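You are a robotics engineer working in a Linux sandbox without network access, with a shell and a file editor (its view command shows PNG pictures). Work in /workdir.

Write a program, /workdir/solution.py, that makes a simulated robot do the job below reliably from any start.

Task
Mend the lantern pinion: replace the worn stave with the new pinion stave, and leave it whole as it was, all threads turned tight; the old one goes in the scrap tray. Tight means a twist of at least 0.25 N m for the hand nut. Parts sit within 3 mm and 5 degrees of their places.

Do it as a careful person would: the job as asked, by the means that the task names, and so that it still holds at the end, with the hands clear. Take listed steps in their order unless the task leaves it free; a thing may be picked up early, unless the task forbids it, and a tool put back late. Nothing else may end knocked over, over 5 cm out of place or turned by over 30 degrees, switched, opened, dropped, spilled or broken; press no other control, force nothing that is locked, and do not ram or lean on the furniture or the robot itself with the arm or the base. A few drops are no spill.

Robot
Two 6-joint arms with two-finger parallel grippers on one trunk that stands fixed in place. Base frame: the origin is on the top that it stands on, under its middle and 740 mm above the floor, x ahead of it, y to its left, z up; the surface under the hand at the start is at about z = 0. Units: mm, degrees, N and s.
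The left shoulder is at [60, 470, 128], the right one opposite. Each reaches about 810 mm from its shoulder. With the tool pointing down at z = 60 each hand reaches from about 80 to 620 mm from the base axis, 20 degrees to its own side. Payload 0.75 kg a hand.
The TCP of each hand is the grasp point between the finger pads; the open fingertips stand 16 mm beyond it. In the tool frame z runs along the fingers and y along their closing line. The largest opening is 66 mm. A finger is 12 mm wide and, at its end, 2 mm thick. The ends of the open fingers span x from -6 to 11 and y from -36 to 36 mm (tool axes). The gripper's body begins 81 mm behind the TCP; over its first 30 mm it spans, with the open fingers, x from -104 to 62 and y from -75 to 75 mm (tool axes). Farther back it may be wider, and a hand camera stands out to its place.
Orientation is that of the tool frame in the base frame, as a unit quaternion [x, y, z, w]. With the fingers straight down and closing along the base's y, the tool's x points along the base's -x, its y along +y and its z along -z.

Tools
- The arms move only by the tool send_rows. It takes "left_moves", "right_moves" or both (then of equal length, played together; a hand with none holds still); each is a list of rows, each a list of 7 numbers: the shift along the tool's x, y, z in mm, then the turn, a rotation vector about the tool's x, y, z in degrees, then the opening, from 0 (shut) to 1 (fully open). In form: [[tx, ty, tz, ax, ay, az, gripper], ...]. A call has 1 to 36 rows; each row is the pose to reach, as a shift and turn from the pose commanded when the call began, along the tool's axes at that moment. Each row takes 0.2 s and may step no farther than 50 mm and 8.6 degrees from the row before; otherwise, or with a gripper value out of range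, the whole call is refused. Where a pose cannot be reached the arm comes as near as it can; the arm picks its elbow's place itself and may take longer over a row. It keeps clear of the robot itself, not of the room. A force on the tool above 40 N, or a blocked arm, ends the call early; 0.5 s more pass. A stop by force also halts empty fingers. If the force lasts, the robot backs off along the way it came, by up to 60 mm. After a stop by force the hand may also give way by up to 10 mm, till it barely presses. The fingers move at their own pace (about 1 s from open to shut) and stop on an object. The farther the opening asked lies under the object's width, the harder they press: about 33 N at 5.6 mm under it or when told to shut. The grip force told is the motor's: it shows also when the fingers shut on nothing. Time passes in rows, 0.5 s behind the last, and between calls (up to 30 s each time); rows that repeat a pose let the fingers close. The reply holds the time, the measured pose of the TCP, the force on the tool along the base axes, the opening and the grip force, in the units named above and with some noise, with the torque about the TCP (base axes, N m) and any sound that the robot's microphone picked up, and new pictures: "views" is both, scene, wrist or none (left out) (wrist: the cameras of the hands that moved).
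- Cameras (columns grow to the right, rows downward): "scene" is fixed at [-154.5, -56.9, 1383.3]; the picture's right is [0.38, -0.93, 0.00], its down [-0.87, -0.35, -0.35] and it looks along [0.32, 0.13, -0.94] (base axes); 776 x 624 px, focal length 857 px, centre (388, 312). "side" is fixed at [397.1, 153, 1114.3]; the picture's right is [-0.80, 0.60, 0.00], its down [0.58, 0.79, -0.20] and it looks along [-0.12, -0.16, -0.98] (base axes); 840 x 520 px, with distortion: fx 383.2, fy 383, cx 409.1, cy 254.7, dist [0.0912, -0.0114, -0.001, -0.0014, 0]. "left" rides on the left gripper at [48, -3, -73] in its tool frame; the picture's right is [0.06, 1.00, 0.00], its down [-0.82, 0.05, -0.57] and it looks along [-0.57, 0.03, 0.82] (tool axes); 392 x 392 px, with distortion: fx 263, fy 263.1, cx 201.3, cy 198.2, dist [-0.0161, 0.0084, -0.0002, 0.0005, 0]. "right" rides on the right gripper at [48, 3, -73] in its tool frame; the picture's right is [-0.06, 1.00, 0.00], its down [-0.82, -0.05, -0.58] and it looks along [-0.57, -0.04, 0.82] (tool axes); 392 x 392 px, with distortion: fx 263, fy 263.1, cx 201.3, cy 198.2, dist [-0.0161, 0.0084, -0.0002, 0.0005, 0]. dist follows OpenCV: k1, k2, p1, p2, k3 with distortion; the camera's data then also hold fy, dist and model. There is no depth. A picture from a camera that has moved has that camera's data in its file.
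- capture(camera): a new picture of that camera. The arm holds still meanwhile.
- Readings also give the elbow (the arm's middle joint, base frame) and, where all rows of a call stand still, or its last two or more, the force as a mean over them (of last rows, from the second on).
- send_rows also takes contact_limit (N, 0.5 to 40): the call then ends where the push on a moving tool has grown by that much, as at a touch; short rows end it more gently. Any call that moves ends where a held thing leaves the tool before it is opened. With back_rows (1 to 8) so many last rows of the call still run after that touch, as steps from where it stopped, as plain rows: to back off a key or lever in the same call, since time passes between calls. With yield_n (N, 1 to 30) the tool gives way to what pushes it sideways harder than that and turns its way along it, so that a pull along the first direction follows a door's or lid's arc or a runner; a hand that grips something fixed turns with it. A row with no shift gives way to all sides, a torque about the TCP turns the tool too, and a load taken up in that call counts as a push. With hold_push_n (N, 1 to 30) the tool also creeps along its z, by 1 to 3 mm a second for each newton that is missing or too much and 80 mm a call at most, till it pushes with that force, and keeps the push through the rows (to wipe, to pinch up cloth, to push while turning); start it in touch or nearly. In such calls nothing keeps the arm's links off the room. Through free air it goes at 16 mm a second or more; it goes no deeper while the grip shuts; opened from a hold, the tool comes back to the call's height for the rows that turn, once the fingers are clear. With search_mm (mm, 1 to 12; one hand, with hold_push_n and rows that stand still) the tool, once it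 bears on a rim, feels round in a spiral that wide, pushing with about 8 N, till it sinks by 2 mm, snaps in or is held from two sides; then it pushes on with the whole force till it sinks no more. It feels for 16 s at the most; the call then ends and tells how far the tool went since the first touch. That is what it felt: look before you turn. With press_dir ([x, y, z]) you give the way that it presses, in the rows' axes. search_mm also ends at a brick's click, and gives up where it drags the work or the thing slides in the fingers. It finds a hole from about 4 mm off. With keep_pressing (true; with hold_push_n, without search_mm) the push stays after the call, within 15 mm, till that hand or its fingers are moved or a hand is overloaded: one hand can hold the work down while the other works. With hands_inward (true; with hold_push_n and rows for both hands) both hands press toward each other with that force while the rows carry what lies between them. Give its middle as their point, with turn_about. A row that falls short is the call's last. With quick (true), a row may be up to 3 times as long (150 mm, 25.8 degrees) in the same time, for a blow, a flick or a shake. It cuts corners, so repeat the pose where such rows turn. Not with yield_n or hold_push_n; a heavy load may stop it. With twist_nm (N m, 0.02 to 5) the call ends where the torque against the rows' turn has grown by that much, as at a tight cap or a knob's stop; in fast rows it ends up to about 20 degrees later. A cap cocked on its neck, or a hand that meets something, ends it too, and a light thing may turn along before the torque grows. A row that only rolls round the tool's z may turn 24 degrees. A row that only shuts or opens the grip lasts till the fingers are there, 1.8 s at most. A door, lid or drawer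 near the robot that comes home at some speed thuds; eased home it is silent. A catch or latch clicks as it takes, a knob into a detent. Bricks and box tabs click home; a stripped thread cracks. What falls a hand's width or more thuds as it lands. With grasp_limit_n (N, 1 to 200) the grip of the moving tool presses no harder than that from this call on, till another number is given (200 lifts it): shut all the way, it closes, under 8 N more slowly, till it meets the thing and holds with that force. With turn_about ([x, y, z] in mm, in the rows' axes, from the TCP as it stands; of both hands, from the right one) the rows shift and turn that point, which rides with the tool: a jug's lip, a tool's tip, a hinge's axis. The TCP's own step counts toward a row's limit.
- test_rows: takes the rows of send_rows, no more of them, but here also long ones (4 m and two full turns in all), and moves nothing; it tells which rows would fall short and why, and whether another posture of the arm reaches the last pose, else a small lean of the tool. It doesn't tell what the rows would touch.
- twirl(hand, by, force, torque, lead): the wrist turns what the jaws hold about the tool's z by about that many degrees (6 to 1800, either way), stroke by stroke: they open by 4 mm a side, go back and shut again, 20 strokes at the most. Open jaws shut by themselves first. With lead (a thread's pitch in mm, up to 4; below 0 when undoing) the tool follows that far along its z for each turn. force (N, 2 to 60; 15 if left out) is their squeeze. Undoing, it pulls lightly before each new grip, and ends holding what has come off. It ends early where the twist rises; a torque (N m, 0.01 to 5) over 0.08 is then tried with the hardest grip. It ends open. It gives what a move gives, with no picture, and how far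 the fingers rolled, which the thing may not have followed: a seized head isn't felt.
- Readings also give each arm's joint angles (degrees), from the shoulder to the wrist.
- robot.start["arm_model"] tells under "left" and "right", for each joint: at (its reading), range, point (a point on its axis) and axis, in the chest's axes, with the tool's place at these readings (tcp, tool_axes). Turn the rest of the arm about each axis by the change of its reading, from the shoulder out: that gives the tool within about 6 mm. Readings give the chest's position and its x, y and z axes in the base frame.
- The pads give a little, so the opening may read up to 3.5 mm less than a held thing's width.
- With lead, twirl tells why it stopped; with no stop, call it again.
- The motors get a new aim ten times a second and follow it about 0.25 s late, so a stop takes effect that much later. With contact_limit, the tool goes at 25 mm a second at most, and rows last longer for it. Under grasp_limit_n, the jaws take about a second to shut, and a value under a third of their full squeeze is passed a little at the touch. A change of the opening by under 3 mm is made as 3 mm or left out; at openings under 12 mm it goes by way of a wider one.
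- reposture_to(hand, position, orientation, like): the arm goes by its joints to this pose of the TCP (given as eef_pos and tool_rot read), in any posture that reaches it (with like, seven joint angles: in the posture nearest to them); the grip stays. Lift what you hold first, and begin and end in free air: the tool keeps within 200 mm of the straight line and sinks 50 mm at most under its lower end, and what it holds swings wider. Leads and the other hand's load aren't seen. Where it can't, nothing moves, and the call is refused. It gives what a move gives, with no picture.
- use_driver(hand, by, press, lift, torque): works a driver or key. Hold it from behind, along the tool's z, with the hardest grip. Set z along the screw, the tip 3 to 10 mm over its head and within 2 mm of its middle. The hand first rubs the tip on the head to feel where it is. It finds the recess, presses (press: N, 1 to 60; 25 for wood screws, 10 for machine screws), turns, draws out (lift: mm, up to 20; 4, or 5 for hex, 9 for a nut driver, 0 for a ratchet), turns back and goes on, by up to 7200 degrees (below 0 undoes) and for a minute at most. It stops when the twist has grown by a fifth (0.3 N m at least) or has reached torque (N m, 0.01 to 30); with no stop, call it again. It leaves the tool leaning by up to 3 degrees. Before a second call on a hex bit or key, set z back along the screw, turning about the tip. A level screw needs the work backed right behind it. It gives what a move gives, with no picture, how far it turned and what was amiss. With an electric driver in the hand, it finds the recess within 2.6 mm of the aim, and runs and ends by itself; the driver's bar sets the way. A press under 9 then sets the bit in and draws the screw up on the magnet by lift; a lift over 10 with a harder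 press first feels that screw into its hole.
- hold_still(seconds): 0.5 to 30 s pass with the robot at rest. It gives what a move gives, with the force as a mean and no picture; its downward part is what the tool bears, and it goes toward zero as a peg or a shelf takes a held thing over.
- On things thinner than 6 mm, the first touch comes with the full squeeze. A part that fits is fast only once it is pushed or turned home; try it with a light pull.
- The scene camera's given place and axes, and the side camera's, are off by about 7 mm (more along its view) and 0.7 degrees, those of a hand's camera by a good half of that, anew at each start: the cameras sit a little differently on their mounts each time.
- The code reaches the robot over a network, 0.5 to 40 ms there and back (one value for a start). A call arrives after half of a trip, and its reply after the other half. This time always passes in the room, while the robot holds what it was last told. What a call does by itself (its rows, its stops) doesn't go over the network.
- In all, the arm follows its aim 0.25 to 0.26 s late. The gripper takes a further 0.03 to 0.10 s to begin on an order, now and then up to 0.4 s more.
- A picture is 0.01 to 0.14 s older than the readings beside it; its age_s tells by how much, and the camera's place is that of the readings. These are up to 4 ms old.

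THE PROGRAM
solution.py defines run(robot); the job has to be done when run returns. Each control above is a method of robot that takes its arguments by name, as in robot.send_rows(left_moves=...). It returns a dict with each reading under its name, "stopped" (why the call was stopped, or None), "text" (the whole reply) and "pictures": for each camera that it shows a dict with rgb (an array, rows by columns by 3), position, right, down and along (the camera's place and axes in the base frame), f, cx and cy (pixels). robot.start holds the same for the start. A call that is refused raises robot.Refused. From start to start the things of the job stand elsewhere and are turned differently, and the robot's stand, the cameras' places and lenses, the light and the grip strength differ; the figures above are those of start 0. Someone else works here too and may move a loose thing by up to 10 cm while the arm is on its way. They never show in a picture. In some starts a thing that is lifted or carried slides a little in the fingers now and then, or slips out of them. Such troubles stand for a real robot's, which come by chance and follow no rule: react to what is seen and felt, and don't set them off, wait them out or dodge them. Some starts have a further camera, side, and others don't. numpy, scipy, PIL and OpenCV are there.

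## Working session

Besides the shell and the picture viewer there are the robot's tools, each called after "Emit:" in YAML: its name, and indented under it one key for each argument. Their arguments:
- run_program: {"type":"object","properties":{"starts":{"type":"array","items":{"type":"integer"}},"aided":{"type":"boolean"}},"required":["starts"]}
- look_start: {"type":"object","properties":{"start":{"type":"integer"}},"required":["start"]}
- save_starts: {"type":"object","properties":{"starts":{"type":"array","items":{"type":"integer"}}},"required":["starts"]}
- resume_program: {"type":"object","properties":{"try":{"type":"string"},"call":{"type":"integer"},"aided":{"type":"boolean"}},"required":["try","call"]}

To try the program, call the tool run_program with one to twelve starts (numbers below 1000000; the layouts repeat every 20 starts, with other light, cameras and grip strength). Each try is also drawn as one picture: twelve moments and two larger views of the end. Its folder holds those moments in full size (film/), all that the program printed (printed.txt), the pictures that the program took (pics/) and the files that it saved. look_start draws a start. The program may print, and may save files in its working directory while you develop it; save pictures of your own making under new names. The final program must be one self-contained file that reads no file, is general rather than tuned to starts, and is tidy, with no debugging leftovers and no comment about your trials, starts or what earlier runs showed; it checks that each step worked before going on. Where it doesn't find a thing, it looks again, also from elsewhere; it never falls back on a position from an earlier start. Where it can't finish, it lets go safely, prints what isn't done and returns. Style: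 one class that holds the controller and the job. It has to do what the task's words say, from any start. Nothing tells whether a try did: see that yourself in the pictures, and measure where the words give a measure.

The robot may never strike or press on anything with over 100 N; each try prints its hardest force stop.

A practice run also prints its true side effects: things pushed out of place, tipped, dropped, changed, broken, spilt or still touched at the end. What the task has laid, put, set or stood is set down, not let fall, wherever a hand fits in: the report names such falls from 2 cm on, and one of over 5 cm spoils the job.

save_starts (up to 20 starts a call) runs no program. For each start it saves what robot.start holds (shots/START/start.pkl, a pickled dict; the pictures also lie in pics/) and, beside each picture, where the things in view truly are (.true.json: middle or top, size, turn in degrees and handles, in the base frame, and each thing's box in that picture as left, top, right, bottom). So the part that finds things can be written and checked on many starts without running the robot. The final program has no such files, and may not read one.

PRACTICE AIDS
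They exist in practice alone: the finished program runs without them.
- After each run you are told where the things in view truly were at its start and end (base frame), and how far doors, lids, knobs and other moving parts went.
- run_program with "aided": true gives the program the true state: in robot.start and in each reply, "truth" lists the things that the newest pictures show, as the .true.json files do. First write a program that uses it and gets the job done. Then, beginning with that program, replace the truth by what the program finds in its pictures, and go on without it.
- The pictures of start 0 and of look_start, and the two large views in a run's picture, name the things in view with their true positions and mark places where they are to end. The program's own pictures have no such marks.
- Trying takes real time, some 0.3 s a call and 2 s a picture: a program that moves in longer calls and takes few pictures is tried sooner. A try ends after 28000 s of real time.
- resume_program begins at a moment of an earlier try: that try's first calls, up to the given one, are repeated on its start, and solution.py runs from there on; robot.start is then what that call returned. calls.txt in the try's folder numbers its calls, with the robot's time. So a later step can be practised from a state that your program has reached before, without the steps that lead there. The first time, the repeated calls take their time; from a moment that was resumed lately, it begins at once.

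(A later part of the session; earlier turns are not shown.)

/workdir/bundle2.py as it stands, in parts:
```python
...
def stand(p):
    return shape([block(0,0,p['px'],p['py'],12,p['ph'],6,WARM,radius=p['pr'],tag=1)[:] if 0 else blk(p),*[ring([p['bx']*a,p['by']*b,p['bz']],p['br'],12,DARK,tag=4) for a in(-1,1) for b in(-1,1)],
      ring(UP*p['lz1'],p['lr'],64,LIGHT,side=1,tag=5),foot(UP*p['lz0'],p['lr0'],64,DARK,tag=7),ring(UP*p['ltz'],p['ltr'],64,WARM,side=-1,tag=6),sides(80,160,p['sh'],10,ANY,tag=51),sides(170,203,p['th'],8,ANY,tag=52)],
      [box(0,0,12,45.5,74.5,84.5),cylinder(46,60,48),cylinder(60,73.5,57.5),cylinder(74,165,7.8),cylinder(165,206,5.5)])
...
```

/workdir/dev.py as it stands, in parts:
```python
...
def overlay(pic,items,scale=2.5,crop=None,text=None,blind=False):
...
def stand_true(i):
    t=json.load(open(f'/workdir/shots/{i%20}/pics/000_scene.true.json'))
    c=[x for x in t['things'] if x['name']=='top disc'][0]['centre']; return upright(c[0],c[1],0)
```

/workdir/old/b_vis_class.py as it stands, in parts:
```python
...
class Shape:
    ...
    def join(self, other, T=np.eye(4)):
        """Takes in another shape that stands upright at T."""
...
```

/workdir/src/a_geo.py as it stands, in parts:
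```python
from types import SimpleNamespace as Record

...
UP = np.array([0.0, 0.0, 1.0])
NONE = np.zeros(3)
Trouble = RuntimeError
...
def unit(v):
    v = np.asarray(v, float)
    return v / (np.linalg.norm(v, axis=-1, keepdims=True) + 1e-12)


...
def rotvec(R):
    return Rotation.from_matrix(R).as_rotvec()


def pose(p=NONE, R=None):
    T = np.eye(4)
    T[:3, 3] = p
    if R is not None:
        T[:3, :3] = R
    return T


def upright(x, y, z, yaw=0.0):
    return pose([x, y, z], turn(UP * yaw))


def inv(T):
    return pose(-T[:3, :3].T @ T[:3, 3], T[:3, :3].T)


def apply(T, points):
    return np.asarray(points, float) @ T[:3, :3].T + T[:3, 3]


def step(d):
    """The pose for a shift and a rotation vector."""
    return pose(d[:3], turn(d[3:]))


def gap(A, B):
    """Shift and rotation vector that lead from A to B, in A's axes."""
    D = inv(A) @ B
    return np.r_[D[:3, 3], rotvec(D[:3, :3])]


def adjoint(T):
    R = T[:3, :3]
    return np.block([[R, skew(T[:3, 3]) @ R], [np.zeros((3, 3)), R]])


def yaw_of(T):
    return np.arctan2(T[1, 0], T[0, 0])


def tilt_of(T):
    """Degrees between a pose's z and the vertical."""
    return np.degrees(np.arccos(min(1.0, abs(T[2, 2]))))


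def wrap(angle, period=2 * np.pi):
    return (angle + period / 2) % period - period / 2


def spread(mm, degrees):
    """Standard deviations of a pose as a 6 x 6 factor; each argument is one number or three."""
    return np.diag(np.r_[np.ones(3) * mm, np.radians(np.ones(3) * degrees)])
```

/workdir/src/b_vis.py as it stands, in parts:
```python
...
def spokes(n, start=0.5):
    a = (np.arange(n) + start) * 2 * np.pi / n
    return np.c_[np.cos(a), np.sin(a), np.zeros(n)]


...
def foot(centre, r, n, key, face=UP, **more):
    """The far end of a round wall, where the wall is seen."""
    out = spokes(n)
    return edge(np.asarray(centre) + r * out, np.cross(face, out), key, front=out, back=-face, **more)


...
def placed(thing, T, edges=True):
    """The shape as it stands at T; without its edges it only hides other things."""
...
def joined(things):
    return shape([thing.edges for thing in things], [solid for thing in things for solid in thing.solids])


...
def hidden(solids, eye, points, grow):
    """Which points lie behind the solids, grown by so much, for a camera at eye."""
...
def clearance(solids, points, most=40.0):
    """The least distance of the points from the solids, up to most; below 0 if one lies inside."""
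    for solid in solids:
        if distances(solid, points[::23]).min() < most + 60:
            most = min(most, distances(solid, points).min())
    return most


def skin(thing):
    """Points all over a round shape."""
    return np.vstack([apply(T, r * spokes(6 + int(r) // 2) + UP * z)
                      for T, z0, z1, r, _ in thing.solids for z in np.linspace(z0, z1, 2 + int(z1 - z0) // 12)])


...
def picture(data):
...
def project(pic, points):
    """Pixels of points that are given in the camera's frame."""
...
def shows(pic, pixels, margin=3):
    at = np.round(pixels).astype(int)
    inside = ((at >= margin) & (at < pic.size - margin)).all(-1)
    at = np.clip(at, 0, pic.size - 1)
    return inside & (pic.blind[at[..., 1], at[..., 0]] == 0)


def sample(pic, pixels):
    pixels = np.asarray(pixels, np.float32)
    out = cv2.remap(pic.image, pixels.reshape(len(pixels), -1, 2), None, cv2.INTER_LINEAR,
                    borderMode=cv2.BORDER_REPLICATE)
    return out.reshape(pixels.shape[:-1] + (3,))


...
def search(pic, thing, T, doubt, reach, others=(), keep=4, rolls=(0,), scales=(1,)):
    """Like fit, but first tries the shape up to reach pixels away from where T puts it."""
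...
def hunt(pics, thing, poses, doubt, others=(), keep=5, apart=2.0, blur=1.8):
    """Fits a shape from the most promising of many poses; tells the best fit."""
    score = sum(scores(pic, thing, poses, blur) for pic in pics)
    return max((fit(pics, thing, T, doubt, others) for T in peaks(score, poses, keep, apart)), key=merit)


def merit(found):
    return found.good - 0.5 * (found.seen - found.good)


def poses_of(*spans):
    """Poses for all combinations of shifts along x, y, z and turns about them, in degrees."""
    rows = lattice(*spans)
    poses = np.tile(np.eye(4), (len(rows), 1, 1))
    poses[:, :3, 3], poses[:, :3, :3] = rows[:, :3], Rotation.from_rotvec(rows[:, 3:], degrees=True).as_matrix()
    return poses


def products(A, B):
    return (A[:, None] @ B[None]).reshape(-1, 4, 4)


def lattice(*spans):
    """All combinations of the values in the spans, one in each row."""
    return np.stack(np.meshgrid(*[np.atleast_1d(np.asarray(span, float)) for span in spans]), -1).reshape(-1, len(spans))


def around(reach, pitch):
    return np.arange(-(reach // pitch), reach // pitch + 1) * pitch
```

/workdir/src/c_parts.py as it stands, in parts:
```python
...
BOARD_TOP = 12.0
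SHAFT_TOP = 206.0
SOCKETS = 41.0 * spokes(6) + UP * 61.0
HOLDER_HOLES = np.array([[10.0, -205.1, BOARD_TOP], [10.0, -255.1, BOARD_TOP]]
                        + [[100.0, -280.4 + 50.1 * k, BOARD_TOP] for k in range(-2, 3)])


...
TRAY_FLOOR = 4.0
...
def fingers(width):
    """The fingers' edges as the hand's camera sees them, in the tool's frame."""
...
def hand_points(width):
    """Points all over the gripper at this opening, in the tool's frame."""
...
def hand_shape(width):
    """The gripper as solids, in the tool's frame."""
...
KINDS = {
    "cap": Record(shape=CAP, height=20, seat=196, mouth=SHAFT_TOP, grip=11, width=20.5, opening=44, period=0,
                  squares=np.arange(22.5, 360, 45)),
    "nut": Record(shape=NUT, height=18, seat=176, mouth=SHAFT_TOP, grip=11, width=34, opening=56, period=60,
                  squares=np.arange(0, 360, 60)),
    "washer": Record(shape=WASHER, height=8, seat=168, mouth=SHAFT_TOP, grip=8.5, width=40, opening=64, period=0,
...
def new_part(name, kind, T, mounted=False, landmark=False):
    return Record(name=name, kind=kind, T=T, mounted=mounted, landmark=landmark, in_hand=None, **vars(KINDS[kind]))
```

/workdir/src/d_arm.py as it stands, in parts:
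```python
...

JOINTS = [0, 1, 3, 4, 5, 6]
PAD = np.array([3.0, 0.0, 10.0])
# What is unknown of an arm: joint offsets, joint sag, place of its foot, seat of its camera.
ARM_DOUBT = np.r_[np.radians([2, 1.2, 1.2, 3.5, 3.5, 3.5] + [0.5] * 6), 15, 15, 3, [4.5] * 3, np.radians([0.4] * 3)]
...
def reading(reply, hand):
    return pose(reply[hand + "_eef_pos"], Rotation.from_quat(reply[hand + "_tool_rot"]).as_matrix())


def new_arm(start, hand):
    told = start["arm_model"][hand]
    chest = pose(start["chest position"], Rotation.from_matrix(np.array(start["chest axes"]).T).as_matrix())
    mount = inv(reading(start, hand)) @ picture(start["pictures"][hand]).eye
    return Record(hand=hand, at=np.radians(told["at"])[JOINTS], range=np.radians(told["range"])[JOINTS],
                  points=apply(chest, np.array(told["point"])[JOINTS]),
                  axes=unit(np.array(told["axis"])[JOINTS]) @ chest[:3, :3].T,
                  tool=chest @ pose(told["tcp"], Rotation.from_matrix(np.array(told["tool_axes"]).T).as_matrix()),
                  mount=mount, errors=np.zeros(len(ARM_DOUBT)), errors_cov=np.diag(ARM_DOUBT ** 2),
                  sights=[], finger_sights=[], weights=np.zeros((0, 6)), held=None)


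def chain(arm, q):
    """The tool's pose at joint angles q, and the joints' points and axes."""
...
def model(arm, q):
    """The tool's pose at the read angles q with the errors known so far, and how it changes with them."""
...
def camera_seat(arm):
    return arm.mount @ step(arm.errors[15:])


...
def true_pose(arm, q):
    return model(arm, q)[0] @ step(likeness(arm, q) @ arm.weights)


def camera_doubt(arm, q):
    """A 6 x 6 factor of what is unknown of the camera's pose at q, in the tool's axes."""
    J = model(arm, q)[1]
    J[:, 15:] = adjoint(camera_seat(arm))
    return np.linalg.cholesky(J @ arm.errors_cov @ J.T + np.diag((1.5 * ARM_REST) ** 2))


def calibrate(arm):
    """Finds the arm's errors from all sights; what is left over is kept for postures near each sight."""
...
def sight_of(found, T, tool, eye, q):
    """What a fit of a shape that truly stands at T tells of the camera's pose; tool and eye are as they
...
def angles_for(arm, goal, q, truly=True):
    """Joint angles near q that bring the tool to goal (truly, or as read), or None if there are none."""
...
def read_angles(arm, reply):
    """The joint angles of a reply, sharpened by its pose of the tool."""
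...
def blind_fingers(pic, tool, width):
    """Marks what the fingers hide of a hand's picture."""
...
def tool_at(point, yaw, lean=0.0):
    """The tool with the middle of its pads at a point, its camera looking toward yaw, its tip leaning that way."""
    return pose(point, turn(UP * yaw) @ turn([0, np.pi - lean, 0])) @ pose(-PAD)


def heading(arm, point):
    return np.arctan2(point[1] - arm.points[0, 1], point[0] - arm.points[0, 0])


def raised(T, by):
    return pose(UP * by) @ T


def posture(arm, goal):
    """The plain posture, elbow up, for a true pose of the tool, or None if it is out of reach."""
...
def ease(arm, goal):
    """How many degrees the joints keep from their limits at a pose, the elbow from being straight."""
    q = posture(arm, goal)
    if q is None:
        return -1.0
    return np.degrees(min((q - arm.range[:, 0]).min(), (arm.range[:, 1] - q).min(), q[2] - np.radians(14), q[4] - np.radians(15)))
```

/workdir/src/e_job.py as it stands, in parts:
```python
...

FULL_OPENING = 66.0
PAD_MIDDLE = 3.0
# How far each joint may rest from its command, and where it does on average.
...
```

```bash
cd /workdir; rm src/e_job.py; cat > src/e_robot.py <<'E'
# ---------------------------------------------------------------- the robot at its job

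FULL_OPENING = 66.0
HOVER = 45.0
# How far each joint may rest from its command, and where it does on average.
LAG_LOW, LAG_HIGH = np.radians([[-0.6, -1.2, -1.3, -1.0, -1.0, -0.7], [0.6, 3.0, 1.3, 1.0, 1.0, 0.7]])
LAG_MEAN = np.radians([0, 0.8, 0, 0, 0, 0])


class PinionMender:
    def __init__(self, robot):
        self.robot = robot
        self.arms = [new_arm(robot.start, hand) for hand in ("left", "right")]
        self.take_in(robot.start)
        self.stand = self.board = self.main = None
        self.touched = False
        self.parts = {}

    def note(self, *words):  # DEV
        pass  # DEV

    def keep(self, name, pic, items):  # DEV
        pass  # DEV

    def other(self, arm):
        return self.arms[arm is self.arms[0]]

    # ------------------------------------------------------------ talking to the robot

    def take_in(self, reply):
        self.reply = reply
        for arm in self.arms:
            if arm.hand + "_eef_pos" in reply:
                arm.q = read_angles(arm, reply)
                arm.width = reply[arm.hand + "_grip_width"]
                arm.force = np.array(reply[arm.hand + "_contact_force"], float)
                arm.moment = np.array(reply[arm.hand + "_moment"], float)

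    def play(self, arm, rows, command, views="none", **options):
        """Plays rows that end at this command; tells why they were stopped, if they were."""
        moves = [[*map(float, row[:3]), *map(float, np.degrees(row[3:])), arm.opening / FULL_OPENING] for row in rows]
        try:
            reply = self.robot.send_rows(**{arm.hand + "_moves": moves}, views=views, **options)
        except self.robot.Refused as refusal:
            raise Trouble(f"a move was refused ({refusal})")
        self.take_in(reply)
        arm.command = command
        if reply["stopped"]:
            self.note("stopped:", reply["stopped"])  # DEV
            self.recall(arm, stopped=True)
        if arm.held and arm.opening == 0 and arm.width < arm.held.width / 2:
            part, arm.held = arm.held, None
            part.last = self.tool(arm) @ part.in_hand
            raise Trouble(f"the {part.name} has left the fingers")
        return reply["stopped"]

    def aim(self, arm):
        """The joint angles that are commanded."""
        q = angles_for(arm, arm.command, arm.q - LAG_MEAN, truly=False)
        return arm.q - LAG_MEAN if q is None else q

    def recall(self, arm, stopped=False):
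        """A free arm lies no farther from its command than friction allows."""
        lag = arm.q - self.aim(arm)
        near = np.clip(lag, LAG_LOW, LAG_HIGH)
        if (near != lag).any():
            self.note("recall", arm.hand, np.degrees(lag).round(2))  # DEV
        arm.command = chain(arm, arm.q - (np.where(near == lag, lag, LAG_MEAN) if stopped else near))[0]

    def tool(self, arm):
        return true_pose(arm, arm.q)

    def send(self, arm, commands, views="none", **options):
        """Plays a list of commanded poses; tells why it was stopped, if it was."""
        for first in range(0, len(commands), 36):
            part = commands[first:first + 36]
            stopped = self.play(arm, [gap(arm.command, T) for T in part], part[-1],
                                views if first + 36 >= len(commands) else "none", **options)
            if stopped:
                return stopped
        return None

    def grip(self, arm, opening):
        arm.opening = float(opening)
        self.send(arm, [arm.command] * 2)

    def roll(self, arm, degrees, pace=22.0, **options):
        """Turns the tool about its own axis; tells why it was stopped, if it was."""
        n = int(np.ceil(abs(degrees) / pace))
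        rows = [np.r_[NONE, UP * np.radians(degrees) * min(k / n, 1)] for k in range(1, min(n + 2, 37))]
        return self.play(arm, rows, arm.command @ step(rows[-1]), **options)

    # ------------------------------------------------------------ moving

    def move(self, arm, postures, pace):
        """Leads the joints through these postures, the tool at about pace mm for each row."""
        commands, here = [], self.aim(arm)
        for ahead in postures:
            ahead = ahead - LAG_MEAN
            poses = [chain(arm, here + s * (ahead - here))[0] for s in np.linspace(0, 1, 9)]
            steps = np.array([gap(A, B) for A, B in zip(poses, poses[1:])])
            longest, widest = np.linalg.norm(steps[:, :3], axis=1).max(), np.linalg.norm(steps[:, 3:], axis=1).max()
            n = int(np.ceil(8 * max(longest / pace, np.degrees(widest) / min(6.0, pace / 3.5), 0.1)))
            commands += [chain(arm, here + min(k / n, 1) * (ahead - here))[0] for k in range(1, n + 2)]
            here = ahead
        stopped = self.send(arm, commands + commands[-1:])
        if stopped:
            raise Trouble(f"the {arm.hand} hand was stopped on its way ({stopped})")
        self.note("  lag", np.degrees(arm.q - self.aim(arm)).round(2), np.degrees(ahead - (postures[-2] if len(postures) > 1 else arm.was)).round(0))  # DEV
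        self.recall(arm)

    def travel(self, arm, goal, opening=None):
        """Takes the hand through free air to about this true pose."""
        if opening is not None:
            arm.opening = float(opening)
        arm.was = arm.q  # DEV
        self.move(arm, self.route(arm, goal), 18.0 if arm.held else 28.0)

    def tip(self, arm):
        """The point that is steered, in the tool's frame: the foot of what is held, else the pads."""
        return arm.held.in_hand[:3, 3] if arm.held else PAD

    def nudge(self, arm, shift, twist=NONE, **options):
        """Moves the command on by a shift, and a turn about the tip, that are given in true axes."""
        R, tip = self.tool(arm)[:3, :3], pose(self.tip(arm))
        return self.send(arm, [arm.command @ tip @ step(np.r_[shift @ R, twist @ R]) @ inv(tip)], **options)

    def miss(self, arm, goal):
        tool, tip = self.tool(arm), self.tip(arm)
        return apply(goal, tip) - apply(tool, tip), rotvec(goal[:3, :3] @ tool[:3, :3].T)

    def steer(self, arm, goal, within=0.8, height=2.0, stride=3.0, push=22.0, until=None, guided=False):
        """Brings the tool to a true pose in small corrected steps, going down only while it is on line,
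        unless it is guided. With until "above" or "below" it ends once it is past the goal's height that
        way. Tells whether it got there; it gives up after so many mm of push without progress."""
        stuck, last, tries = 0, None, 0
        for _ in range(80):
            shift, twist = self.miss(arm, goal)
            aside, askew = np.hypot(*shift[:2]), np.degrees(np.linalg.norm(twist))
            self.note("  steer", shift.round(1), np.degrees(twist).round(1), arm.force, np.degrees(arm.q - self.aim(arm)).round(2))  # DEV
            level = {None: abs(shift[2]) < height * (1 + 0.03 * tries), "below": shift[2] > 0, "above": shift[2] < 0}[until]
            tries += abs(shift[2]) < 2 * height
            slack = 1 + 0.04 * tries
            if level and (until or aside < within * slack and askew < 1.2 * slack):
                return True
            if last is not None and last[1]:
                stuck = stuck + last[1] if abs(last[0] - shift[2]) < 0.25 else 0
            if stuck > push:
                return False
            rise = 0.0 if level else np.sign(shift[2]) * np.clip(0.4 * abs(shift[2]), 1.5 if until else 1.0, stride)
            if aside > 2.5 * within and rise < 0 and not guided:
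                rise = 0.0
            if guided:
                side = 0.7 * shift[:2] * max(0, 1 - 0.8 / (aside + 1e-6))
            else:
                side = np.where(np.abs(shift[:2]) > 0.4 * within, 0.7 * shift[:2], 0)
            twist = np.where(np.abs(twist) > np.radians(0.7), 0.5 * twist, 0)
            last = shift[2], abs(rise)
            if self.nudge(arm, np.r_[np.clip(side, -8, 8), rise], np.clip(twist, -0.06, 0.06)):
                return False
        return False

    def lift(self, arm, by, **options):
        """Goes straight up by at least so much; tells whether it got there."""
        return self.steer(arm, raised(self.tool(arm), by), until="above", guided=True, **options)
E
cat > src/f_see.py <<'E'
    # ------------------------------------------------------------ seeing

    def resting(self, without=None):
        return [part for part in self.parts.values() if part.T is not None and part is not without]

    def scenery(self, board=True):
        """What stands where it was built, in the stand's frame; other things only hide it."""
        back = inv(self.stand)
        held = [placed(arm.held.shape, back @ self.tool(arm) @ arm.held.in_hand, False) for arm in self.arms if arm.held]
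        return joined([STAND, placed(BOARD, back @ self.board, board), *held,
                       *[placed(part.shape, back @ part.T, part.mounted and part.landmark) for part in self.resting()]])

    def obstacles(self, without=None):
        """The solids of all things at rest."""
        return joined([placed(STAND, self.stand, False), placed(BOARD, self.board, False),
                       *[placed(part.shape, part.T, False) for part in self.resting(without)]]).solids

    def hand_solids(self, arm):
        return placed(hand_shape(arm.width), self.tool(arm), False).solids

    def seat(self, arm, pic):
        """Gives a hand's picture its true place."""
        tool = self.tool(arm)
        pic.eye, pic.arm, pic.solids = tool @ camera_seat(arm), arm, self.hand_solids(self.other(arm))
        pic.blind[:] = 0
        blind_fingers(pic, tool, arm.width)

    def see_fingers(self, arm, data):
        """Learns from the fingers in a hand's picture how its camera is seated."""
        pic = picture(data)
        pic.eye = camera_seat(arm)
        doubt = adjoint(pic.eye) @ np.linalg.cholesky(arm.errors_cov[15:, 15:] + spread(0.3, 0.05) ** 2)
        found = search(pic, fingers(arm.width), np.eye(4), doubt, 36, scales=(0.88, 0.94, 1, 1.06, 1.12))
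        self.note("fingers", arm.hand, found.good, found.seen)  # DEV
        if found.share > 0.7:
            arm.finger_sights.append(sight_of(found, np.eye(4), np.eye(4), pic.eye, None))
            calibrate(arm)

    def shift_stand(self, T):
        self.note("stand moved", gap(self.stand, T)[[0, 1, 5]] * [1, 1, 57.3])  # DEV
        for part in self.resting():
            if part.mounted:
                part.T = T @ inv(self.stand) @ part.T
        self.stand = T

    def pose_doubt(self, pic, T):
        """What the doubt of a hand's camera does to the pose T of a thing that it sees."""
        return adjoint(inv(T) @ self.tool(pic.arm)) @ camera_doubt(pic.arm, pic.arm.q)

    def look(self, arm):
        """Takes a hand's picture and learns from the stand and the board in it where the hand truly is."""
        self.send(arm, [arm.command], views="wrist")
        pic, tool = picture(self.reply["pictures"][arm.hand]), self.tool(arm)
        self.seat(arm, pic)
        doubt = self.pose_doubt(pic, self.stand)
        if self.touched:
            slide = spread(3, 1.5)[:, [0, 1, 5]]
            found = search(pic, self.scenery(board=False), self.stand, np.c_[slide, doubt], 12)
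            if found.good >= 60 and found.share > 0.6:
                self.touched = False
                if np.linalg.norm(found.moved[:3]) > 0.35:
                    self.shift_stand(self.stand @ step(slide @ found.moved[:3]))
        if arm.sights:
            found = search(pic, self.scenery(), self.stand, doubt, 15 if len(arm.sights) < 4 else 6)
        else:
            found = search(pic, self.scenery(), self.stand, doubt, 54, rolls=(-5, 0, 5), scales=(0.92, 1, 1.08))
        pic.sure = found.good >= 40 and found.share > 0.6 and not self.touched
        if pic.sure:
            arm.sights.append(sight_of(found, self.stand, tool, pic.eye, arm.q))
            calibrate(arm)
            self.seat(arm, pic)
        self.note("look", arm.hand, found.good, found.seen, "moved", gap(tool, self.tool(arm))[:3].round(2), "strain", round(np.linalg.norm(found.moved), 1))  # DEV
        self.keep("look", pic, [(self.scenery(), self.stand)])  # DEV
        return pic

    def see_part(self, pic, part):
        """Sharpens the pose of a part that should rest about where it is thought to; tells whether it does."""
        spins = around(part.period / 2, 6) if 0 < part.period < 90 else 0
        shifts = 0 if part.mounted else around(8, 2)
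        doubt = np.c_[spread([0.5, 0.5, 1] if part.mounted else [2, 2, 0.2], [0.3, 0.3, 4]), self.pose_doubt(pic, part.T)]
        found = hunt([pic], part.shape, part.T @ poses_of(shifts, shifts, 0, 0, 0, spins), doubt, self.obstacles(part))
        self.note("part", part.name, found.good, found.seen, gap(part.T, found.T)[:3].round(1), np.degrees(gap(part.T, found.T)[3:]).round(1), found.T[:3, 3].round(1))  # DEV
        self.keep("part", pic, [(part.shape, found.T, self.obstacles(part))])  # DEV
        if found.good < 12 or found.share < 0.55:
            return False
        place = np.r_[part.T[:2, 3], found.T[2, 3]] if part.mounted and part.kind != "stave" else found.T[:3, 3]
        part.T = upright(*place, yaw_of(found.T if part.period else part.T))
        return True

    def see_held(self, arm, both=False):
        """Measures how a part lies in the fingers, with the hand's own camera and perhaps the other's."""
        part = arm.held
        pics = [self.look(eye) for eye in ([self.other(arm), arm] if both else [arm])]
        pads = self.tool(arm) @ pose(PAD)
        grasp = pose(-PAD) @ part.in_hand
        doubt = np.c_[adjoint(inv(grasp)) @ spread([1.2, 0.5, 1.2], [1, 2, 1]), spread(0, 3)[:, 5]]
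        slips = poses_of(around(8, 2), 0, around(8, 2), 0, around(15, 3), 0)
        spins = poses_of(0, 0, 0, 0, 0, around(part.period / 2.5, 4))
        stayed = fit(pics, part.shape, pads @ grasp, doubt, self.obstacles())
        slid = hunt(pics, part.shape, products(pads @ slips @ grasp, spins), doubt, self.obstacles())
        found = slid if merit(slid) > merit(stayed) + 4 + 0.08 * stayed.seen else stayed
        self.note("held", part.name, (stayed.good, stayed.seen), (slid.good, slid.seen), found is slid, gap(pads @ grasp, found.T)[:3].round(1), np.degrees(gap(pads @ grasp, found.T)[3:]).round(1), "at", found.T[:3, 3].round(1), round(tilt_of(found.T), 1), round(np.degrees(yaw_of(found.T)), 1))  # DEV
        for pic in pics:  # DEV
            self.keep("held", pic, [(part.shape, found.T, self.obstacles())])  # DEV
        if found.good >= 12 and found.share > 0.5:
            part.in_hand = inv(self.tool(arm)) @ found.T
E
cat > src/g_plan.py <<'E'
    # ------------------------------------------------------------ planning

    def surroundings(self, arm, without=None):
        """All that a hand must keep clear of."""
        other = self.other(arm)
        held = placed(other.held.shape, self.tool(other) @ other.held.in_hand, False).solids if other.held else []
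        feet = [(pose(each.points[0] * [1, 1, 0]), 0, 190, 95, None) for each in self.arms]
        return TABLE + feet + placed(BEYOND, self.board).solids + self.obstacles(without) + self.hand_solids(other) + held

    def body(self, arm, width):
        """Points all over a hand and what it holds."""
        if arm.held:
            return np.vstack([hand_points(arm.width), apply(arm.held.in_hand, skin(arm.held.shape))])
        return hand_points(width)

    def route(self, arm, goal):
        """Postures that lead to a true pose of the tool: the shortest way that has room enough."""
        solids, body = self.surroundings(arm), self.body(arm, max(arm.width, arm.opening))
        ends = self.tool(arm), goal
        nodes = [arm.q, posture(arm, goal)]
        if nodes[1] is None:
            raise Trouble(f"the {arm.hand} hand can't reach {np.round(goal[:3, 3])}")
        stops = [[0], [1]]
        for T, near in zip(ends, stops):
            shifts = [UP * 50, UP * 110, *(60 * spokes(8) + UP * 25), -70 * T[:3, 2]]
            for stop in [pose(shift) @ T for shift in shifts] + [perch(arm, heading(arm, T[:3, 3]))]:
                if ease(arm, stop) > 3:
                    near.append(len(nodes))
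                    nodes.append(posture(arm, stop))
        places = [model(arm, q)[0][:3, 3] for q in nodes]
        rooms = [clearance(solids, apply(T, body)) for T in ends]

        def length(a, b):
            return np.linalg.norm(places[a] - places[b]) + 60 * np.abs(nodes[a] - nodes[b]).max() + 15 * (a != b)

        @functools.cache
        def lack(a, b):
            most = 0.0
            for s in np.linspace(0, 1, int(length(a, b) / 18) + 2)[1:]:
                T = model(arm, nodes[a] + s * (nodes[b] - nodes[a]))[0]
                wanted = min(22, *(room - 2 + 0.3 * np.linalg.norm(T[:3, 3] - end[:3, 3]) for room, end in zip(rooms, ends)))
                most = max(most, wanted - clearance(solids, apply(T, body), 25.0))
            return most

        best, least = None, np.inf
        for far, a, b in sorted((length(0, a) + length(a, b) + length(b, 1), a, b) for a in stops[0] for b in stops[1]):
            if far < least and far + 40 * max(lack(0, a), lack(b, 1)) < least:
                cost = far + 40 * max(lack(0, a), lack(b, 1), lack(a, b))
                if cost < least:
                    best, least = (a, b), cost
        a, b = best
        self.note("route", arm.hand, goal[:3, 3].round(), best, np.round([lack(0, a), lack(a, b), lack(b, 1)], 1), np.round(rooms))  # DEV
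        if max(lack(0, a), lack(a, b), lack(b, 1)) > 14:
            raise Trouble(f"the {arm.hand} hand finds no free way")
        return [nodes[k] for k in (a, b) if k > 1] + [nodes[1]]

    def choose(self, arm, options, body, lifts, without=None, enough=8.0):
        """Of the options, each a cost and a true pose of the tool, the one that best joins low cost with
        room for the body and ease for the joints, also when it is lifted by each of the lifts."""
        solids, best, least = self.surroundings(arm, without), None, np.inf
        for cost, goal in sorted(options, key=lambda option: option[0]):
            if cost >= least:
                break
            room = min(clearance(solids, apply(goal, body) + UP * lift, enough) for lift in lifts)
            if room > 1.5 and cost + enough - room < least:
                margin = min(ease(arm, raised(goal, lift)) for lift in (lifts[0], lifts[-1]))
                total = cost + enough - room + max(0, 28 - margin) / 4
                if margin > 4 and total < least:
                    best, least = goal, total
                    about = cost, room, margin  # DEV
        if best is None:
            raise Trouble(f"the {arm.hand} hand finds no room")
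        self.note("chosen", arm.hand, best[:3, 3].round(), "yaw", round(np.degrees(facing(best))), "lean", round(lean_of(best)), "cost room ease", np.round(about, 1))  # DEV
        return best

    def plan_grip(self, arm, part, T, leans, rise):
        """The best grip on a part at T that lets it be lifted by rise, as the tool's pose in the part's frame.
        The first of the leans is liked best."""
        point = apply(T, UP * part.grip)
        options = []
        for yaw in yaw_of(T) + np.radians(part.squares):
            aside = abs(np.degrees(wrap(yaw - heading(arm, point))))
            options += [(aside / 20 + abs(lean - leans[0]) / 8, tool_at(point, yaw, np.radians(lean))) for lean in leans if aside < 110]
        return inv(T) @ self.choose(arm, options, hand_points(part.opening), (0, 15, rise), part)

    def free_spot(self, arm):
        """The tool's pose for setting what it holds on a free place of the board."""
        part, tool = arm.held, self.tool(arm)
        solids, wide = self.obstacles(), np.hypot(*skin(part.shape)[:, :2].T).max()
        turned = yaw_of(tool @ part.in_hand) - facing(tool)
        options = []
        for spot in apply(self.board, lattice(np.arange(wide - 95, 200 - wide, 15), around(430 - wide, 15), BOARD_TOP)):
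            reach = np.hypot(*(spot - arm.points[0])[:2])
            if 230 < reach < 480 and clearance(solids, spot[None] + UP * 10, wide + 30) >= wide + 30:
                cost = np.linalg.norm(spot - self.stand[:3, 3]) / 40 + max(0, reach - 400, 300 - reach) / 20
                options.append((cost, upright(*spot, heading(arm, spot) + turned) @ inv(part.in_hand)))
        return self.choose(arm, options, hand_points(part.opening), (6, 25, HOVER + 10), enough=12.0)

    def watch(self, arm, point, busy=None):
        """Posts a hand where its camera sees the point from the side, clear of the other hand at busy."""
        solids = self.obstacles()
        ring = point + 7 * spokes(6)
        options = []
        for aside in (0, -15, 15, -30, 30, -45, 45):
            yaw = heading(arm, point) + np.radians(aside)
            for distance in (185, 210):
                goal = tool_at([*(point[:2] - distance * np.array([np.cos(yaw), np.sin(yaw)])), 150], yaw, np.radians(40))
                blocked = hidden(solids, (goal @ camera_seat(arm))[:3, 3], ring, -1.0).mean()
                options.append((abs(aside) / 20 + distance / 25 + 6 * blocked, goal))
        self.travel(arm, self.choose(arm, options, hand_points(FULL_OPENING), (0,), enough=25.0), FULL_OPENING)
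        return self.look(arm)
E
cat >> src/d_arm.py <<'E'


def perch(arm, yaw):
    """A high pose near the arm's own foot."""
    return tool_at(arm.points[0] * [1, 1, 0] + [290 * np.cos(yaw), 290 * np.sin(yaw), 320], yaw, np.radians(10))


def facing(tool):
    """The yaw that tool_at was given."""
    return np.arctan2(-tool[0, 1], tool[1, 1])


def lean_of(tool):
    return np.degrees(np.arctan2(tool[2, 0], -tool[2, 2]))
E
python - <<'E'
s=open('/workdir/src/d_arm.py').read()
s=s.replace('''                  sights=[], finger_sights=[], weights=np.zeros((0, 6)), held=None)''','''                  sights=[], finger_sights=[], weights=np.zeros((0, 6)), held=None,
                  command=reading(start, hand), opening=FULL_OPENING)''').replace('JOINTS = [0, 1, 3, 4, 5, 6]\n','JOINTS = [0, 1, 3, 4, 5, 6]\nFULL_OPENING = 66.0\n')
open('/workdir/src/d_arm.py','w').write(s)
s=open('/workdir/src/e_robot.py').read().replace('FULL_OPENING = 66.0\n','');open('/workdir/src/e_robot.py','w').write(s)
s=open('/workdir/src/a_geo.py').read().replace('from types import','import functools\nfrom types import');open('/workdir/src/a_geo.py','w').write(s)
E
python -c "
from dev import *
T=tool_at([1,2,3],0.7,0.3); print(facing(T),lean_of(T))"
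```

```text
0.7 -17.188733853924695
```

```bash
cd /workdir; python - <<'E'
s=open('/workdir/src/d_arm.py').read().replace('np.arctan2(tool[2, 0], -tool[2, 2])','np.arctan2(-tool[2, 0], -tool[2, 2])');open('/workdir/src/d_arm.py','w').write(s)
s=open('/workdir/src/f_see.py').read()
a=s.index('    def see_part('); b=s.index('    def see_held(')
s=s[:a]+'''    def see_part(self, pics, part, rises=0):
        """Sharpens the pose of a part that should rest about where it is thought to, or higher by one of
        the rises; tells whether it does."""
        spins = around(part.period / 2, 6) if part.period < 90 else 0
        shifts = 0 if part.mounted else around(8, 2)
        doubt = spread([0.4, 0.4, 1.5] if part.mounted else [2, 2, 0.2], [0.3, 0.3, 4])
        if not pics[-1].sure or not part.mounted:
            doubt = np.c_[doubt, self.pose_doubt(pics[-1], part.T)]
        found = hunt(pics, part.shape, part.T @ poses_of(shifts, shifts, rises, 0, 0, spins), doubt, self.obstacles(part))
        self.note("part", part.name, found.good, found.seen, gap(part.T, found.T)[:3].round(1), np.degrees(gap(part.T, found.T)[3:]).round(1), found.T[:3, 3].round(1))  # DEV
        for pic in pics:  # DEV
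            self.keep("part", pic, [(part.shape, found.T, self.obstacles(part))])  # DEV
        if found.good < 12 or found.share < 0.55:
            return False
        place = np.r_[part.T[:2, 3], found.T[2, 3]] if part.mounted else found.T[:3, 3]
        part.T = upright(*place, yaw_of(found.T if part.period else part.T))
        return True

    def look_both(self, arm):
        return [self.look(self.other(arm)), self.look(arm)]

'''+s[b:]
s=s.replace("pics = [self.look(eye) for eye in ([self.other(arm), arm] if both else [arm])]","pics = self.look_both(arm) if both else [self.look(arm)]")
open('/workdir/src/f_see.py','w').write(s)
s=open('/workdir/src/c_parts.py').read().replace('SHAFT_TOP = 206.0\n','SHAFT_TOP = 206.0\nTENON_TOP = 147.0\nTHREAD_TOP = 187.0\nPITCH = 1.75\n');open('/workdir/src/c_parts.py','w').write(s)
E
cat > src/h_handle.py <<'E'
    # ------------------------------------------------------------ handling

    def reach_for(self, arm, part, grip, hover=HOVER):
        """Brings the open fingers round a part; grip is the tool's pose in the part's frame."""
        self.travel(arm, raised(part.T @ grip, hover), part.opening)
        for rise, within, height in ((min(part.height - part.grip + 13, hover), 1.5, 3.5), (0, 0.8, 1.5)):
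            if not self.see_part([self.look(arm)], part):
                raise Trouble(f"the {part.name} isn't where it was")
            there = self.steer(arm, raised(part.T @ grip, rise), within, height, stride=4.0)
            if not there and np.linalg.norm(self.miss(arm, raised(part.T @ grip, rise))[0]) > 3:
                raise Trouble(f"the fingers don't get round the {part.name}")

    def shut_on(self, arm, part):
        self.grip(arm, 0)
        self.touched |= part.mounted
        if not part.width - 3 < arm.width < part.width + 7:
            self.grip(arm, part.opening)
            raise Trouble(f"the fingers missed the {part.name}")
        part.in_hand = inv(self.tool(arm)) @ part.T
        part.in_hand[1, 3] -= apply(part.in_hand, UP * part.grip)[1]
        part.T, arm.held = None, part

    def let_go(self, arm, T):
        """Opens the fingers on a part that then rests at T, and lifts them clear of it."""
        part, arm.held = arm.held, None
        part.T = T
        self.grip(arm, part.opening)
        self.lift(arm, part.height - part.grip + 20, stride=5.0)

    def take(self, arm, part, grip, rise):
        """Grips a part and draws it straight up by rise."""
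        self.reach_for(arm, part, grip)
        T = part.T
        self.shut_on(arm, part)
        if not self.lift(arm, rise, push=36.0):
            self.let_go(arm, T)
            raise Trouble(f"the {part.name} doesn't come up")
        self.touched |= part.mounted
        part.mounted = False

    def lay_down(self, arm):
        part = arm.held
        self.see_held(arm)
        spot = self.free_spot(arm) @ part.in_hand
        self.travel(arm, raised(spot, 32) @ inv(part.in_hand))
        self.see_held(arm)
        self.steer(arm, spot @ inv(part.in_hand), within=3.0, until="below", push=8.0, stride=4.0)
        T = self.tool(arm) @ part.in_hand
        if T[2, 3] > BOARD_TOP + 8:
            raise Trouble(f"something is in the way of the {part.name}")
        self.let_go(arm, upright(*T[:2, 3], BOARD_TOP, yaw_of(T)))
        if not self.see_part([self.look(arm)], part):
            raise Trouble(f"the {part.name} isn't where it was set down")

    def insert(self, arm, place, mouths, depth, push=12.0):
        """Puts what the hand holds on its place in the stand's frame and down to the depth. It has to find
        its way in at each of the heights in mouths."""
        part = arm.held

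        def seated(z, yaw):
            return self.stand @ upright(*place[:2], z, yaw)

        def goal(z):
            return seated(z, yaw) @ inv(part.in_hand)

        self.see_held(arm)
        options = []
        for yaw in np.radians(np.arange(0, 360, 60 if part.kind == "disc" else 10)):
            aside = abs(np.degrees(wrap(facing(goal(depth)) - heading(arm, self.stand[:3, 3]))))
            options += [(aside / 20, goal(depth))] * int(aside < 110)
        best = self.choose(arm, options, hand_points(part.opening), (0, 15, mouths[0] + 18 - depth))
        yaw = yaw_of(inv(self.stand) @ best @ part.in_hand)
        self.watch(self.other(arm), seated(mouths[0] + 10, 0)[:3, 3])
        self.travel(arm, goal(mouths[0] + 22))
        self.see_held(arm, both=True)
        for mouth in mouths:
            guided = mouth != mouths[0]
            for _ in range(5):
                self.steer(arm, goal(mouth + 7), 1.0, 2.5, guided=guided)
                self.see_held(arm, both=True)
                self.steer(arm, goal(mouth + 3), 0.5, 1.8, guided=guided)
                self.touched = True
                if self.steer(arm, goal(mouth - 6), stride=2.0, until="below", push=push, guided=guided):
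                    break
                self.note("blocked", self.miss(arm, goal(mouth))[0].round(1))  # DEV
                self.see_held(arm, both=True)
            else:
                self.lift(arm, mouths[0] - mouth + 15)
                raise Trouble(f"the {part.name} doesn't go in")
        self.steer(arm, goal(depth - 0.5), until="below", push=push, guided=True)
        self.note("inserted", self.miss(arm, goal(depth))[0].round(1), arm.force)  # DEV
        part.mounted = True
        self.let_go(arm, seated(depth, yaw))
        self.touched = True
        self.check_seat(arm, part, depth)

    def check_seat(self, arm, part, depth):
        """Measures how high a part sits in the pinion; it has to be down at the depth."""
        part.T[2, 3], landmark, part.landmark = depth, part.landmark, False
        seen = self.see_part(self.look_both(arm), part, np.arange(-1.5, part.mouth - depth + 3, 1.5))
        part.landmark = landmark
        if not seen or part.T[2, 3] > depth + 1.6:
            raise Trouble(f"the {part.name} doesn't sit in its place")
        part.T[2, 3] = depth

    # ------------------------------------------------------------ the hand nut

    def over_nut(self, arm, nut, yaw, rise=0.0):
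        """The tool upright round the nut, with the nut's axis as its own."""
        return tool_at(nut.T[:3, 3] + UP * (nut.grip + rise), yaw) @ pose(PAD * [1, 0, 0])

    def come_to_nut(self, arm, nut):
        yaw = heading(arm, nut.T[:3, 3])
        self.reach_for(arm, nut, inv(nut.T) @ self.over_nut(arm, nut, yaw), hover=26.0)

    def wind_back(self, arm, nut, sense):
        """Rolls the open hand back for a stroke (sense 1 tightens), looks at the nut and shuts on its flats."""
        self.grip(arm, nut.opening)
        middle = heading(arm, nut.T[:3, 3])
        yaw = middle + sense * np.radians(132)
        yaw += wrap(yaw_of(nut.T) - yaw, np.radians(60))
        self.roll(arm, np.degrees(wrap(facing(self.tool(arm)) - middle) - (yaw - middle)))
        if not self.see_part(self.look_both(arm), nut, around(3, 1)):
            raise Trouble("the hand nut isn't where it was")
        yaw += wrap(yaw_of(nut.T) - yaw, np.radians(60))
        self.steer(arm, self.over_nut(arm, nut, yaw), height=2.0)
        self.grip(arm, 0)
        self.touched = True
        if not nut.width - 3 < arm.width < nut.width + 7:
            raise Trouble("the fingers missed the hand nut")
        return np.degrees(sense * wrap(facing(self.tool(arm)) - middle)) + 160

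    def stroke(self, arm, nut, degrees, pace, **options):
        """Turns the gripped nut; tells why it was stopped, if it was."""
        before = arm.q[5]
        stopped = self.roll(arm, degrees, pace, **options)
        turned = np.sign(degrees) * abs(arm.q[5] - before)
        height = np.clip(nut.T[2, 3] - PITCH * turned / (2 * np.pi), nut.seat, THREAD_TOP)
        nut.T = upright(*nut.T[:2, 3], height, yaw_of(nut.T) - turned)
        self.note("stroke", round(np.degrees(turned), 1), "z", round(height, 2), "w", arm.width, "M", arm.moment, arm.force)  # DEV
        return stopped

    def unscrew(self, arm, nut):
        self.come_to_nut(arm, nut)
        for _ in range(14):
            room = self.wind_back(arm, nut, -1)
            last = nut.T[2, 3] > THREAD_TOP - 0.6
            self.stroke(arm, nut, -12, 2.0)
            self.stroke(arm, nut, 12 - room, 22.0)
            if last:
                break
        self.grip(arm, nut.opening)
        self.lift(arm, 18, stride=4.0)
        if not last:
            raise Trouble("the hand nut doesn't come up its thread")
E
cat > src/i_job.py <<'E'
    # ------------------------------------------------------------ the job

    def furnish(self, stand):
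        """Sets out the things as they are built round a stand at this pose."""
        self.stand = self.board = stand
        for name, kind in (("thread cap", "cap"), ("hand nut", "nut"), ("washer", "washer"), ("top disc", "disc")):
            self.parts[name] = new_part(name, kind, stand @ pose(UP * KINDS[kind].seat), True, kind == "disc")
        self.parts["hand nut"].T @= upright(0, 0, 0, np.radians(30))
        for k, socket in enumerate(SOCKETS):
            self.parts[f"stave {k + 1}"] = new_part(f"stave {k + 1}", "stave", stand @ pose(socket), True, True)
        self.parts["new stave"] = new_part("new stave", "stave", stand @ pose(HOLDER_HOLES[0]), landmark=True)
        self.parts["scrap tray"] = new_part("scrap tray", "tray", stand @ pose([-30, 270, BOARD_TOP]))
        self.main = min(self.arms, key=lambda arm: np.linalg.norm(arm.points[0] - stand[:3, 3]))

    def view(self, arm, point, back, z, lean):
        """Looks toward a point from so far back, at the height z."""
        yaw = heading(arm, point)
        self.travel(arm, tool_at([*(point[:2] - back * np.array([np.cos(yaw), np.sin(yaw)])), z], yaw, np.radians(lean)))
        return self.look(arm)

    def learn_arms(self):
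        for arm in (self.other(self.main), self.main):
            self.see_fingers(arm, self.robot.start["pictures"][arm.hand])
            for back, z, lean in ((170, 260, 12), (110, 270, 22), (200, 220, 22), (185, 150, 40)):
                self.view(arm, self.stand[:3, 3], back, z, lean)
            if len(arm.sights) < 3:
                raise Trouble(f"the {arm.hand} hand's camera doesn't find the pinion")

    def remove(self, part):
        """Takes a part off the shaft and sets it down on the board."""
        arm = self.main
        if part.mounted:
            if part.kind == "nut":
                self.unscrew(arm, part)
            rise = SHAFT_TOP + 12 - part.T[2, 3]
            self.take(arm, part, self.plan_grip(arm, part, part.T, (20, 25, 30, 15), max(rise, HOVER)), rise)
        if arm.held:
            self.lay_down(arm)

    def find_worn(self):
        """The worn stave is much darker than the others."""
        staves = [part for part in self.resting() if part.kind == "stave" and part.mounted]
        shades = []
        for arm in self.arms:
            pic = self.view(arm, self.stand[:3, 3], 130, 240, 20)
            row = []
            for stave in staves:
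                front = unit((pic.eye[:3, 3] - stave.T[:3, 3]) * [1, 1, 0])
                points = stave.T[:3, 3] + np.vstack([8.5 * front + np.outer([58, 62, 66, 70], UP), 6 * front + np.outer([77, 80, 83], UP)])
                pixels = project(pic, apply(inv(pic.eye), points))
                seen = shows(pic, pixels) & ~hidden(self.obstacles(stave), pic.eye[:3, 3], points, 1.0)
                row.append(np.median(sample(pic, pixels[seen])[:, 0]) if seen.sum() > 1 else np.nan)
            shades.append(np.array(row) / np.nanmedian(row))
        shades = np.ma.masked_invalid(shades).mean(0).filled(1.0)
        self.note("shades", shades)  # DEV
        if shades.min() > 0.7 * np.sort(shades)[1]:
            raise Trouble("the worn stave can't be told from the others")
        worn = staves[shades.argmin()]
        self.socket = (inv(self.stand) @ worn.T)[:3, 3]
        self.parts["worn stave"] = self.parts.pop(worn.name)
        worn.name, worn.landmark = "worn stave", False

    def scrap(self, worn):
        """Draws the worn stave and lays it in the tray."""
        tray = self.parts["scrap tray"]
        arm = min(self.arms, key=lambda arm: np.linalg.norm(arm.points[0] - tray.T[:3, 3]))
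        if not arm.held:
            self.view(self.other(arm), self.stand[:3, 3], 230, 220, 25)
            self.take(arm, worn, self.plan_grip(arm, worn, worn.T, (45, 50, 40, 55, 35, 30), HOVER), 24)
        self.see_held(arm)
        if not self.see_part([self.view(arm, tray.T[:3, 3], 20, 230, 0)], tray):
            raise Trouble("the scrap tray isn't where it was")
        options = []
        for yaw in yaw_of(tray.T) + np.radians(np.arange(0, 360, 15)):
            for lean in range(-50, 1, 5):
                tool = tool_at(NONE, yaw, np.radians(lean))
                points = apply(tool @ worn.in_hand, skin(worn.shape))
                middle = apply(tool @ worn.in_hand, UP * worn.height / 2)
                tool = pose(tray.T[:3, 3] - [*middle[:2], points[:, 2].min() - TRAY_FLOOR]) @ tool
                options.append(((middle[2] - points[:, 2].min()) / 3 + 3 * abs(np.cos(yaw - yaw_of(tray.T))), tool))
        goal = self.choose(arm, options, hand_points(worn.opening), (0, 25, 60))
        self.travel(arm, raised(goal, 55))
        self.look(arm)
        self.steer(arm, goal, within=3.0, until="below", push=8.0, stride=5.0)
        T = self.tool(arm) @ worn.in_hand
        self.note("scrap", T[:3, 3].round(1), tilt_of(T))  # DEV
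        self.let_go(arm, None)
        self.look(arm)

    def mount(self, arm, part, place, mouths, depth, push=12.0):
        """Picks a part up and puts it in the pinion."""
        if not arm.held:
            seat = self.stand @ upright(*place[:2], depth)
            lean = lean_of(self.plan_grip(arm, part, seat, (20, 25, 30, 35, 15), mouths[0] + 18 - depth))
            self.take(arm, part, self.plan_grip(arm, part, part.T, (lean,), HOVER), 22)
        self.insert(arm, place, mouths, depth, push)
E
cat > harness.py <<'E'
"""dev harness: logging, overlays, checkpoints"""
from dev import *
import traceback
class Spy:
    def __init__(s,robot,job): s.r=robot; s.job=job; s.start=robot.start; s.Refused=robot.Refused
    def __getattr__(s,n):
        def f(**a):
            j=s.job; j.calls+=1; r=getattr(s.r,n)(**a)
            if r.get('truth') and r.get('pictures'):
                j.truth=r['truth']
            if r.get('stopped') or 'hold_push_n' in a or 'sound' in r['text'].lower() or 'heard' in r['text']:
                j.note(n,{k:v for k,v in a.items() if 'moves' not in k},' | '.join(l for l in r['text'].split('\n') if not any(x in l for x in('_eef','_tool_rot','joint','elbow','chest','moment'))))
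            return r
        return f
class Dev(PinionMender):
    calls=0; nk=0
    def __init__(self,robot): super().__init__(Spy(robot,self))
    def note(self,*w):
        with open('log.txt','a') as f: f.write(f"[{self.calls} {self.reply.get('t',0):.0f}s] "+' '.join(str(x) for x in w)+'\n')
        if w[0] in('held','part'): self.tru(w[1])
    def tru(self,name):
        p=self.parts.get(name); tn={'washer':'thick washer','new stave':'pinion stave'}.get(name,name)
        c=[t for t in getattr(self,'truth',[]) if t['name']==tn and 'centre' in t]
        T=p.T if p.T is not None else next((self.tool(a)@p.in_hand for a in self.arms if a.held is p),None)
        if c and T is not None:
            m=apply(T,UP*p.height/2); t=min(c,key=lambda t:np.linalg.norm(m-t['centre']))
            with open('log.txt','a') as f: f.write(f"      true {t['centre']} yaw {t.get('yaw')} tilt {t.get('tilt')}\n")
    def keep(self,name,pic,items):
        os.makedirs('ov',exist_ok=True); self.nk+=1; b=f'ov/{self.calls:04d}_{self.nk:03d}_{name}'
        cv2.imwrite(b+'.jpg',overlay(pic,items,2 if pic.size[0]<500 else 1,text=f'{self.calls} {name}'),[1,90])
        pickle.dump((dict(rgb=pic.rgb,f=pic.f,centre=pic.centre,dist=pic.dist,eye=pic.eye,blind=pic.blind,solids=pic.solids),
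            {k:(p.T,getattr(p,'in_hand',None)) for k,p in self.parts.items()},self.stand,{a.hand:(self.tool(a),a.width) for a in self.arms},[it[1] for it in items]),open(b+'.pkl','wb'))
    def mark(self,name):
        d={k:v for k,v in self.__dict__.items() if k!='robot'}
        pickle.dump(d,open(f'mark_{name}.pkl','wb')); self.note('MARK',name,'call',self.calls); print('MARK',name,self.calls)
    @classmethod
    def load(cls,robot,run,name):
        s=cls.__new__(cls); s.__dict__.update(pickle.load(open(glob.glob(f'/workdir/runs/{run}_*/mark_{name}.pkl')[0],'rb'))); s.robot=Spy(robot,s)
        for p in s.parts.values(): p.__dict__.update(vars(KINDS[p.kind]))
        return s
def repic(d):
    pic=picture(dict(rgb=d['rgb'],f=d['f'][0],fy=d['f'][1],cx=d['centre'][0]+.5,cy=d['centre'][1]+.5,dist=d['dist'],position=d['eye'][:3,3],right=d['eye'][:3,0],down=d['eye'][:3,1],along=d['eye'][:3,2]))
    pic.blind=d['blind']; pic.solids=d.get('solids',[]); return pic
E
cat > solution.py <<'E'
import sys; sys.path.insert(0,'/workdir')
from harness import *
def run(robot):
    s=Dev(robot); c=[t for t in robot.start['truth'] if t['name']=='top disc'][0]['centre']
    s.furnish(upright(c[0],c[1],0)); P=s.parts
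    s.learn_arms(); s.mark('learnt')
    for n in('thread cap','hand nut','washer','top disc'):
        s.remove(P[n]); s.mark(n.split()[-1]+'_off')
    s.find_worn(); s.scrap(P['worn stave']); s.mark('scrapped')
    s.mount(s.arms[1],P['new stave'],s.socket,[74],61); s.mark('new')
    s.mount(s.main,P['top disc'],NONE,[SHAFT_TOP,TENON_TOP],134); s.mark('disc_on')
    s.mount(s.main,P['washer'],NONE,[SHAFT_TOP],168); s.mark('washer_on')
    s.mount(s.main,P['hand nut'],NONE,[SHAFT_TOP],THREAD_TOP); s.mark('nut_on')
E
cat > t7.py <<'E'
from harness import *
class R: 
    start=pickle.load(open('/workdir/shots/0/start.pkl','rb')); Refused=KeyError
s=Dev(R); s.note=lambda *a: print(*a); s.furnish(stand_true(0)); P=s.parts
t=time.time(); arm=s.main
for n in('thread cap','hand nut','washer','top disc'):
    g=s.plan_grip(arm,P[n],P[n].T,(20,25,30,15),45); print(time.time()-t)
print(np.degrees(s.route(arm,raised(P[n].T@g,100))),time.time()-t)
E
python t7.py
```

```text
chosen right [290. -41. 217.] yaw 68 lean 20 cost room ease [ 0.3  8.  47.9]
0.012193918228149414
chosen right [290. -41. 197.] yaw 90 lean 20 cost room ease [ 1.4  7.1 48.1]
0.06611418724060059
chosen right [290. -41. 187.] yaw 68 lean 20 cost room ease [ 0.3  8.  48.6]
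0.08105897903442383
chosen right [290. -41. 170.] yaw 68 lean 20 cost room ease [ 0.3  7.1 45.6]
0.11408448219299316
route right [290. -41. 270.] (0, 1) [0. 0. 0.] [40. 40.]
[[60.93 12.56 67.81  2.27 79.81 -6.61]] 0.31011176109313965
```

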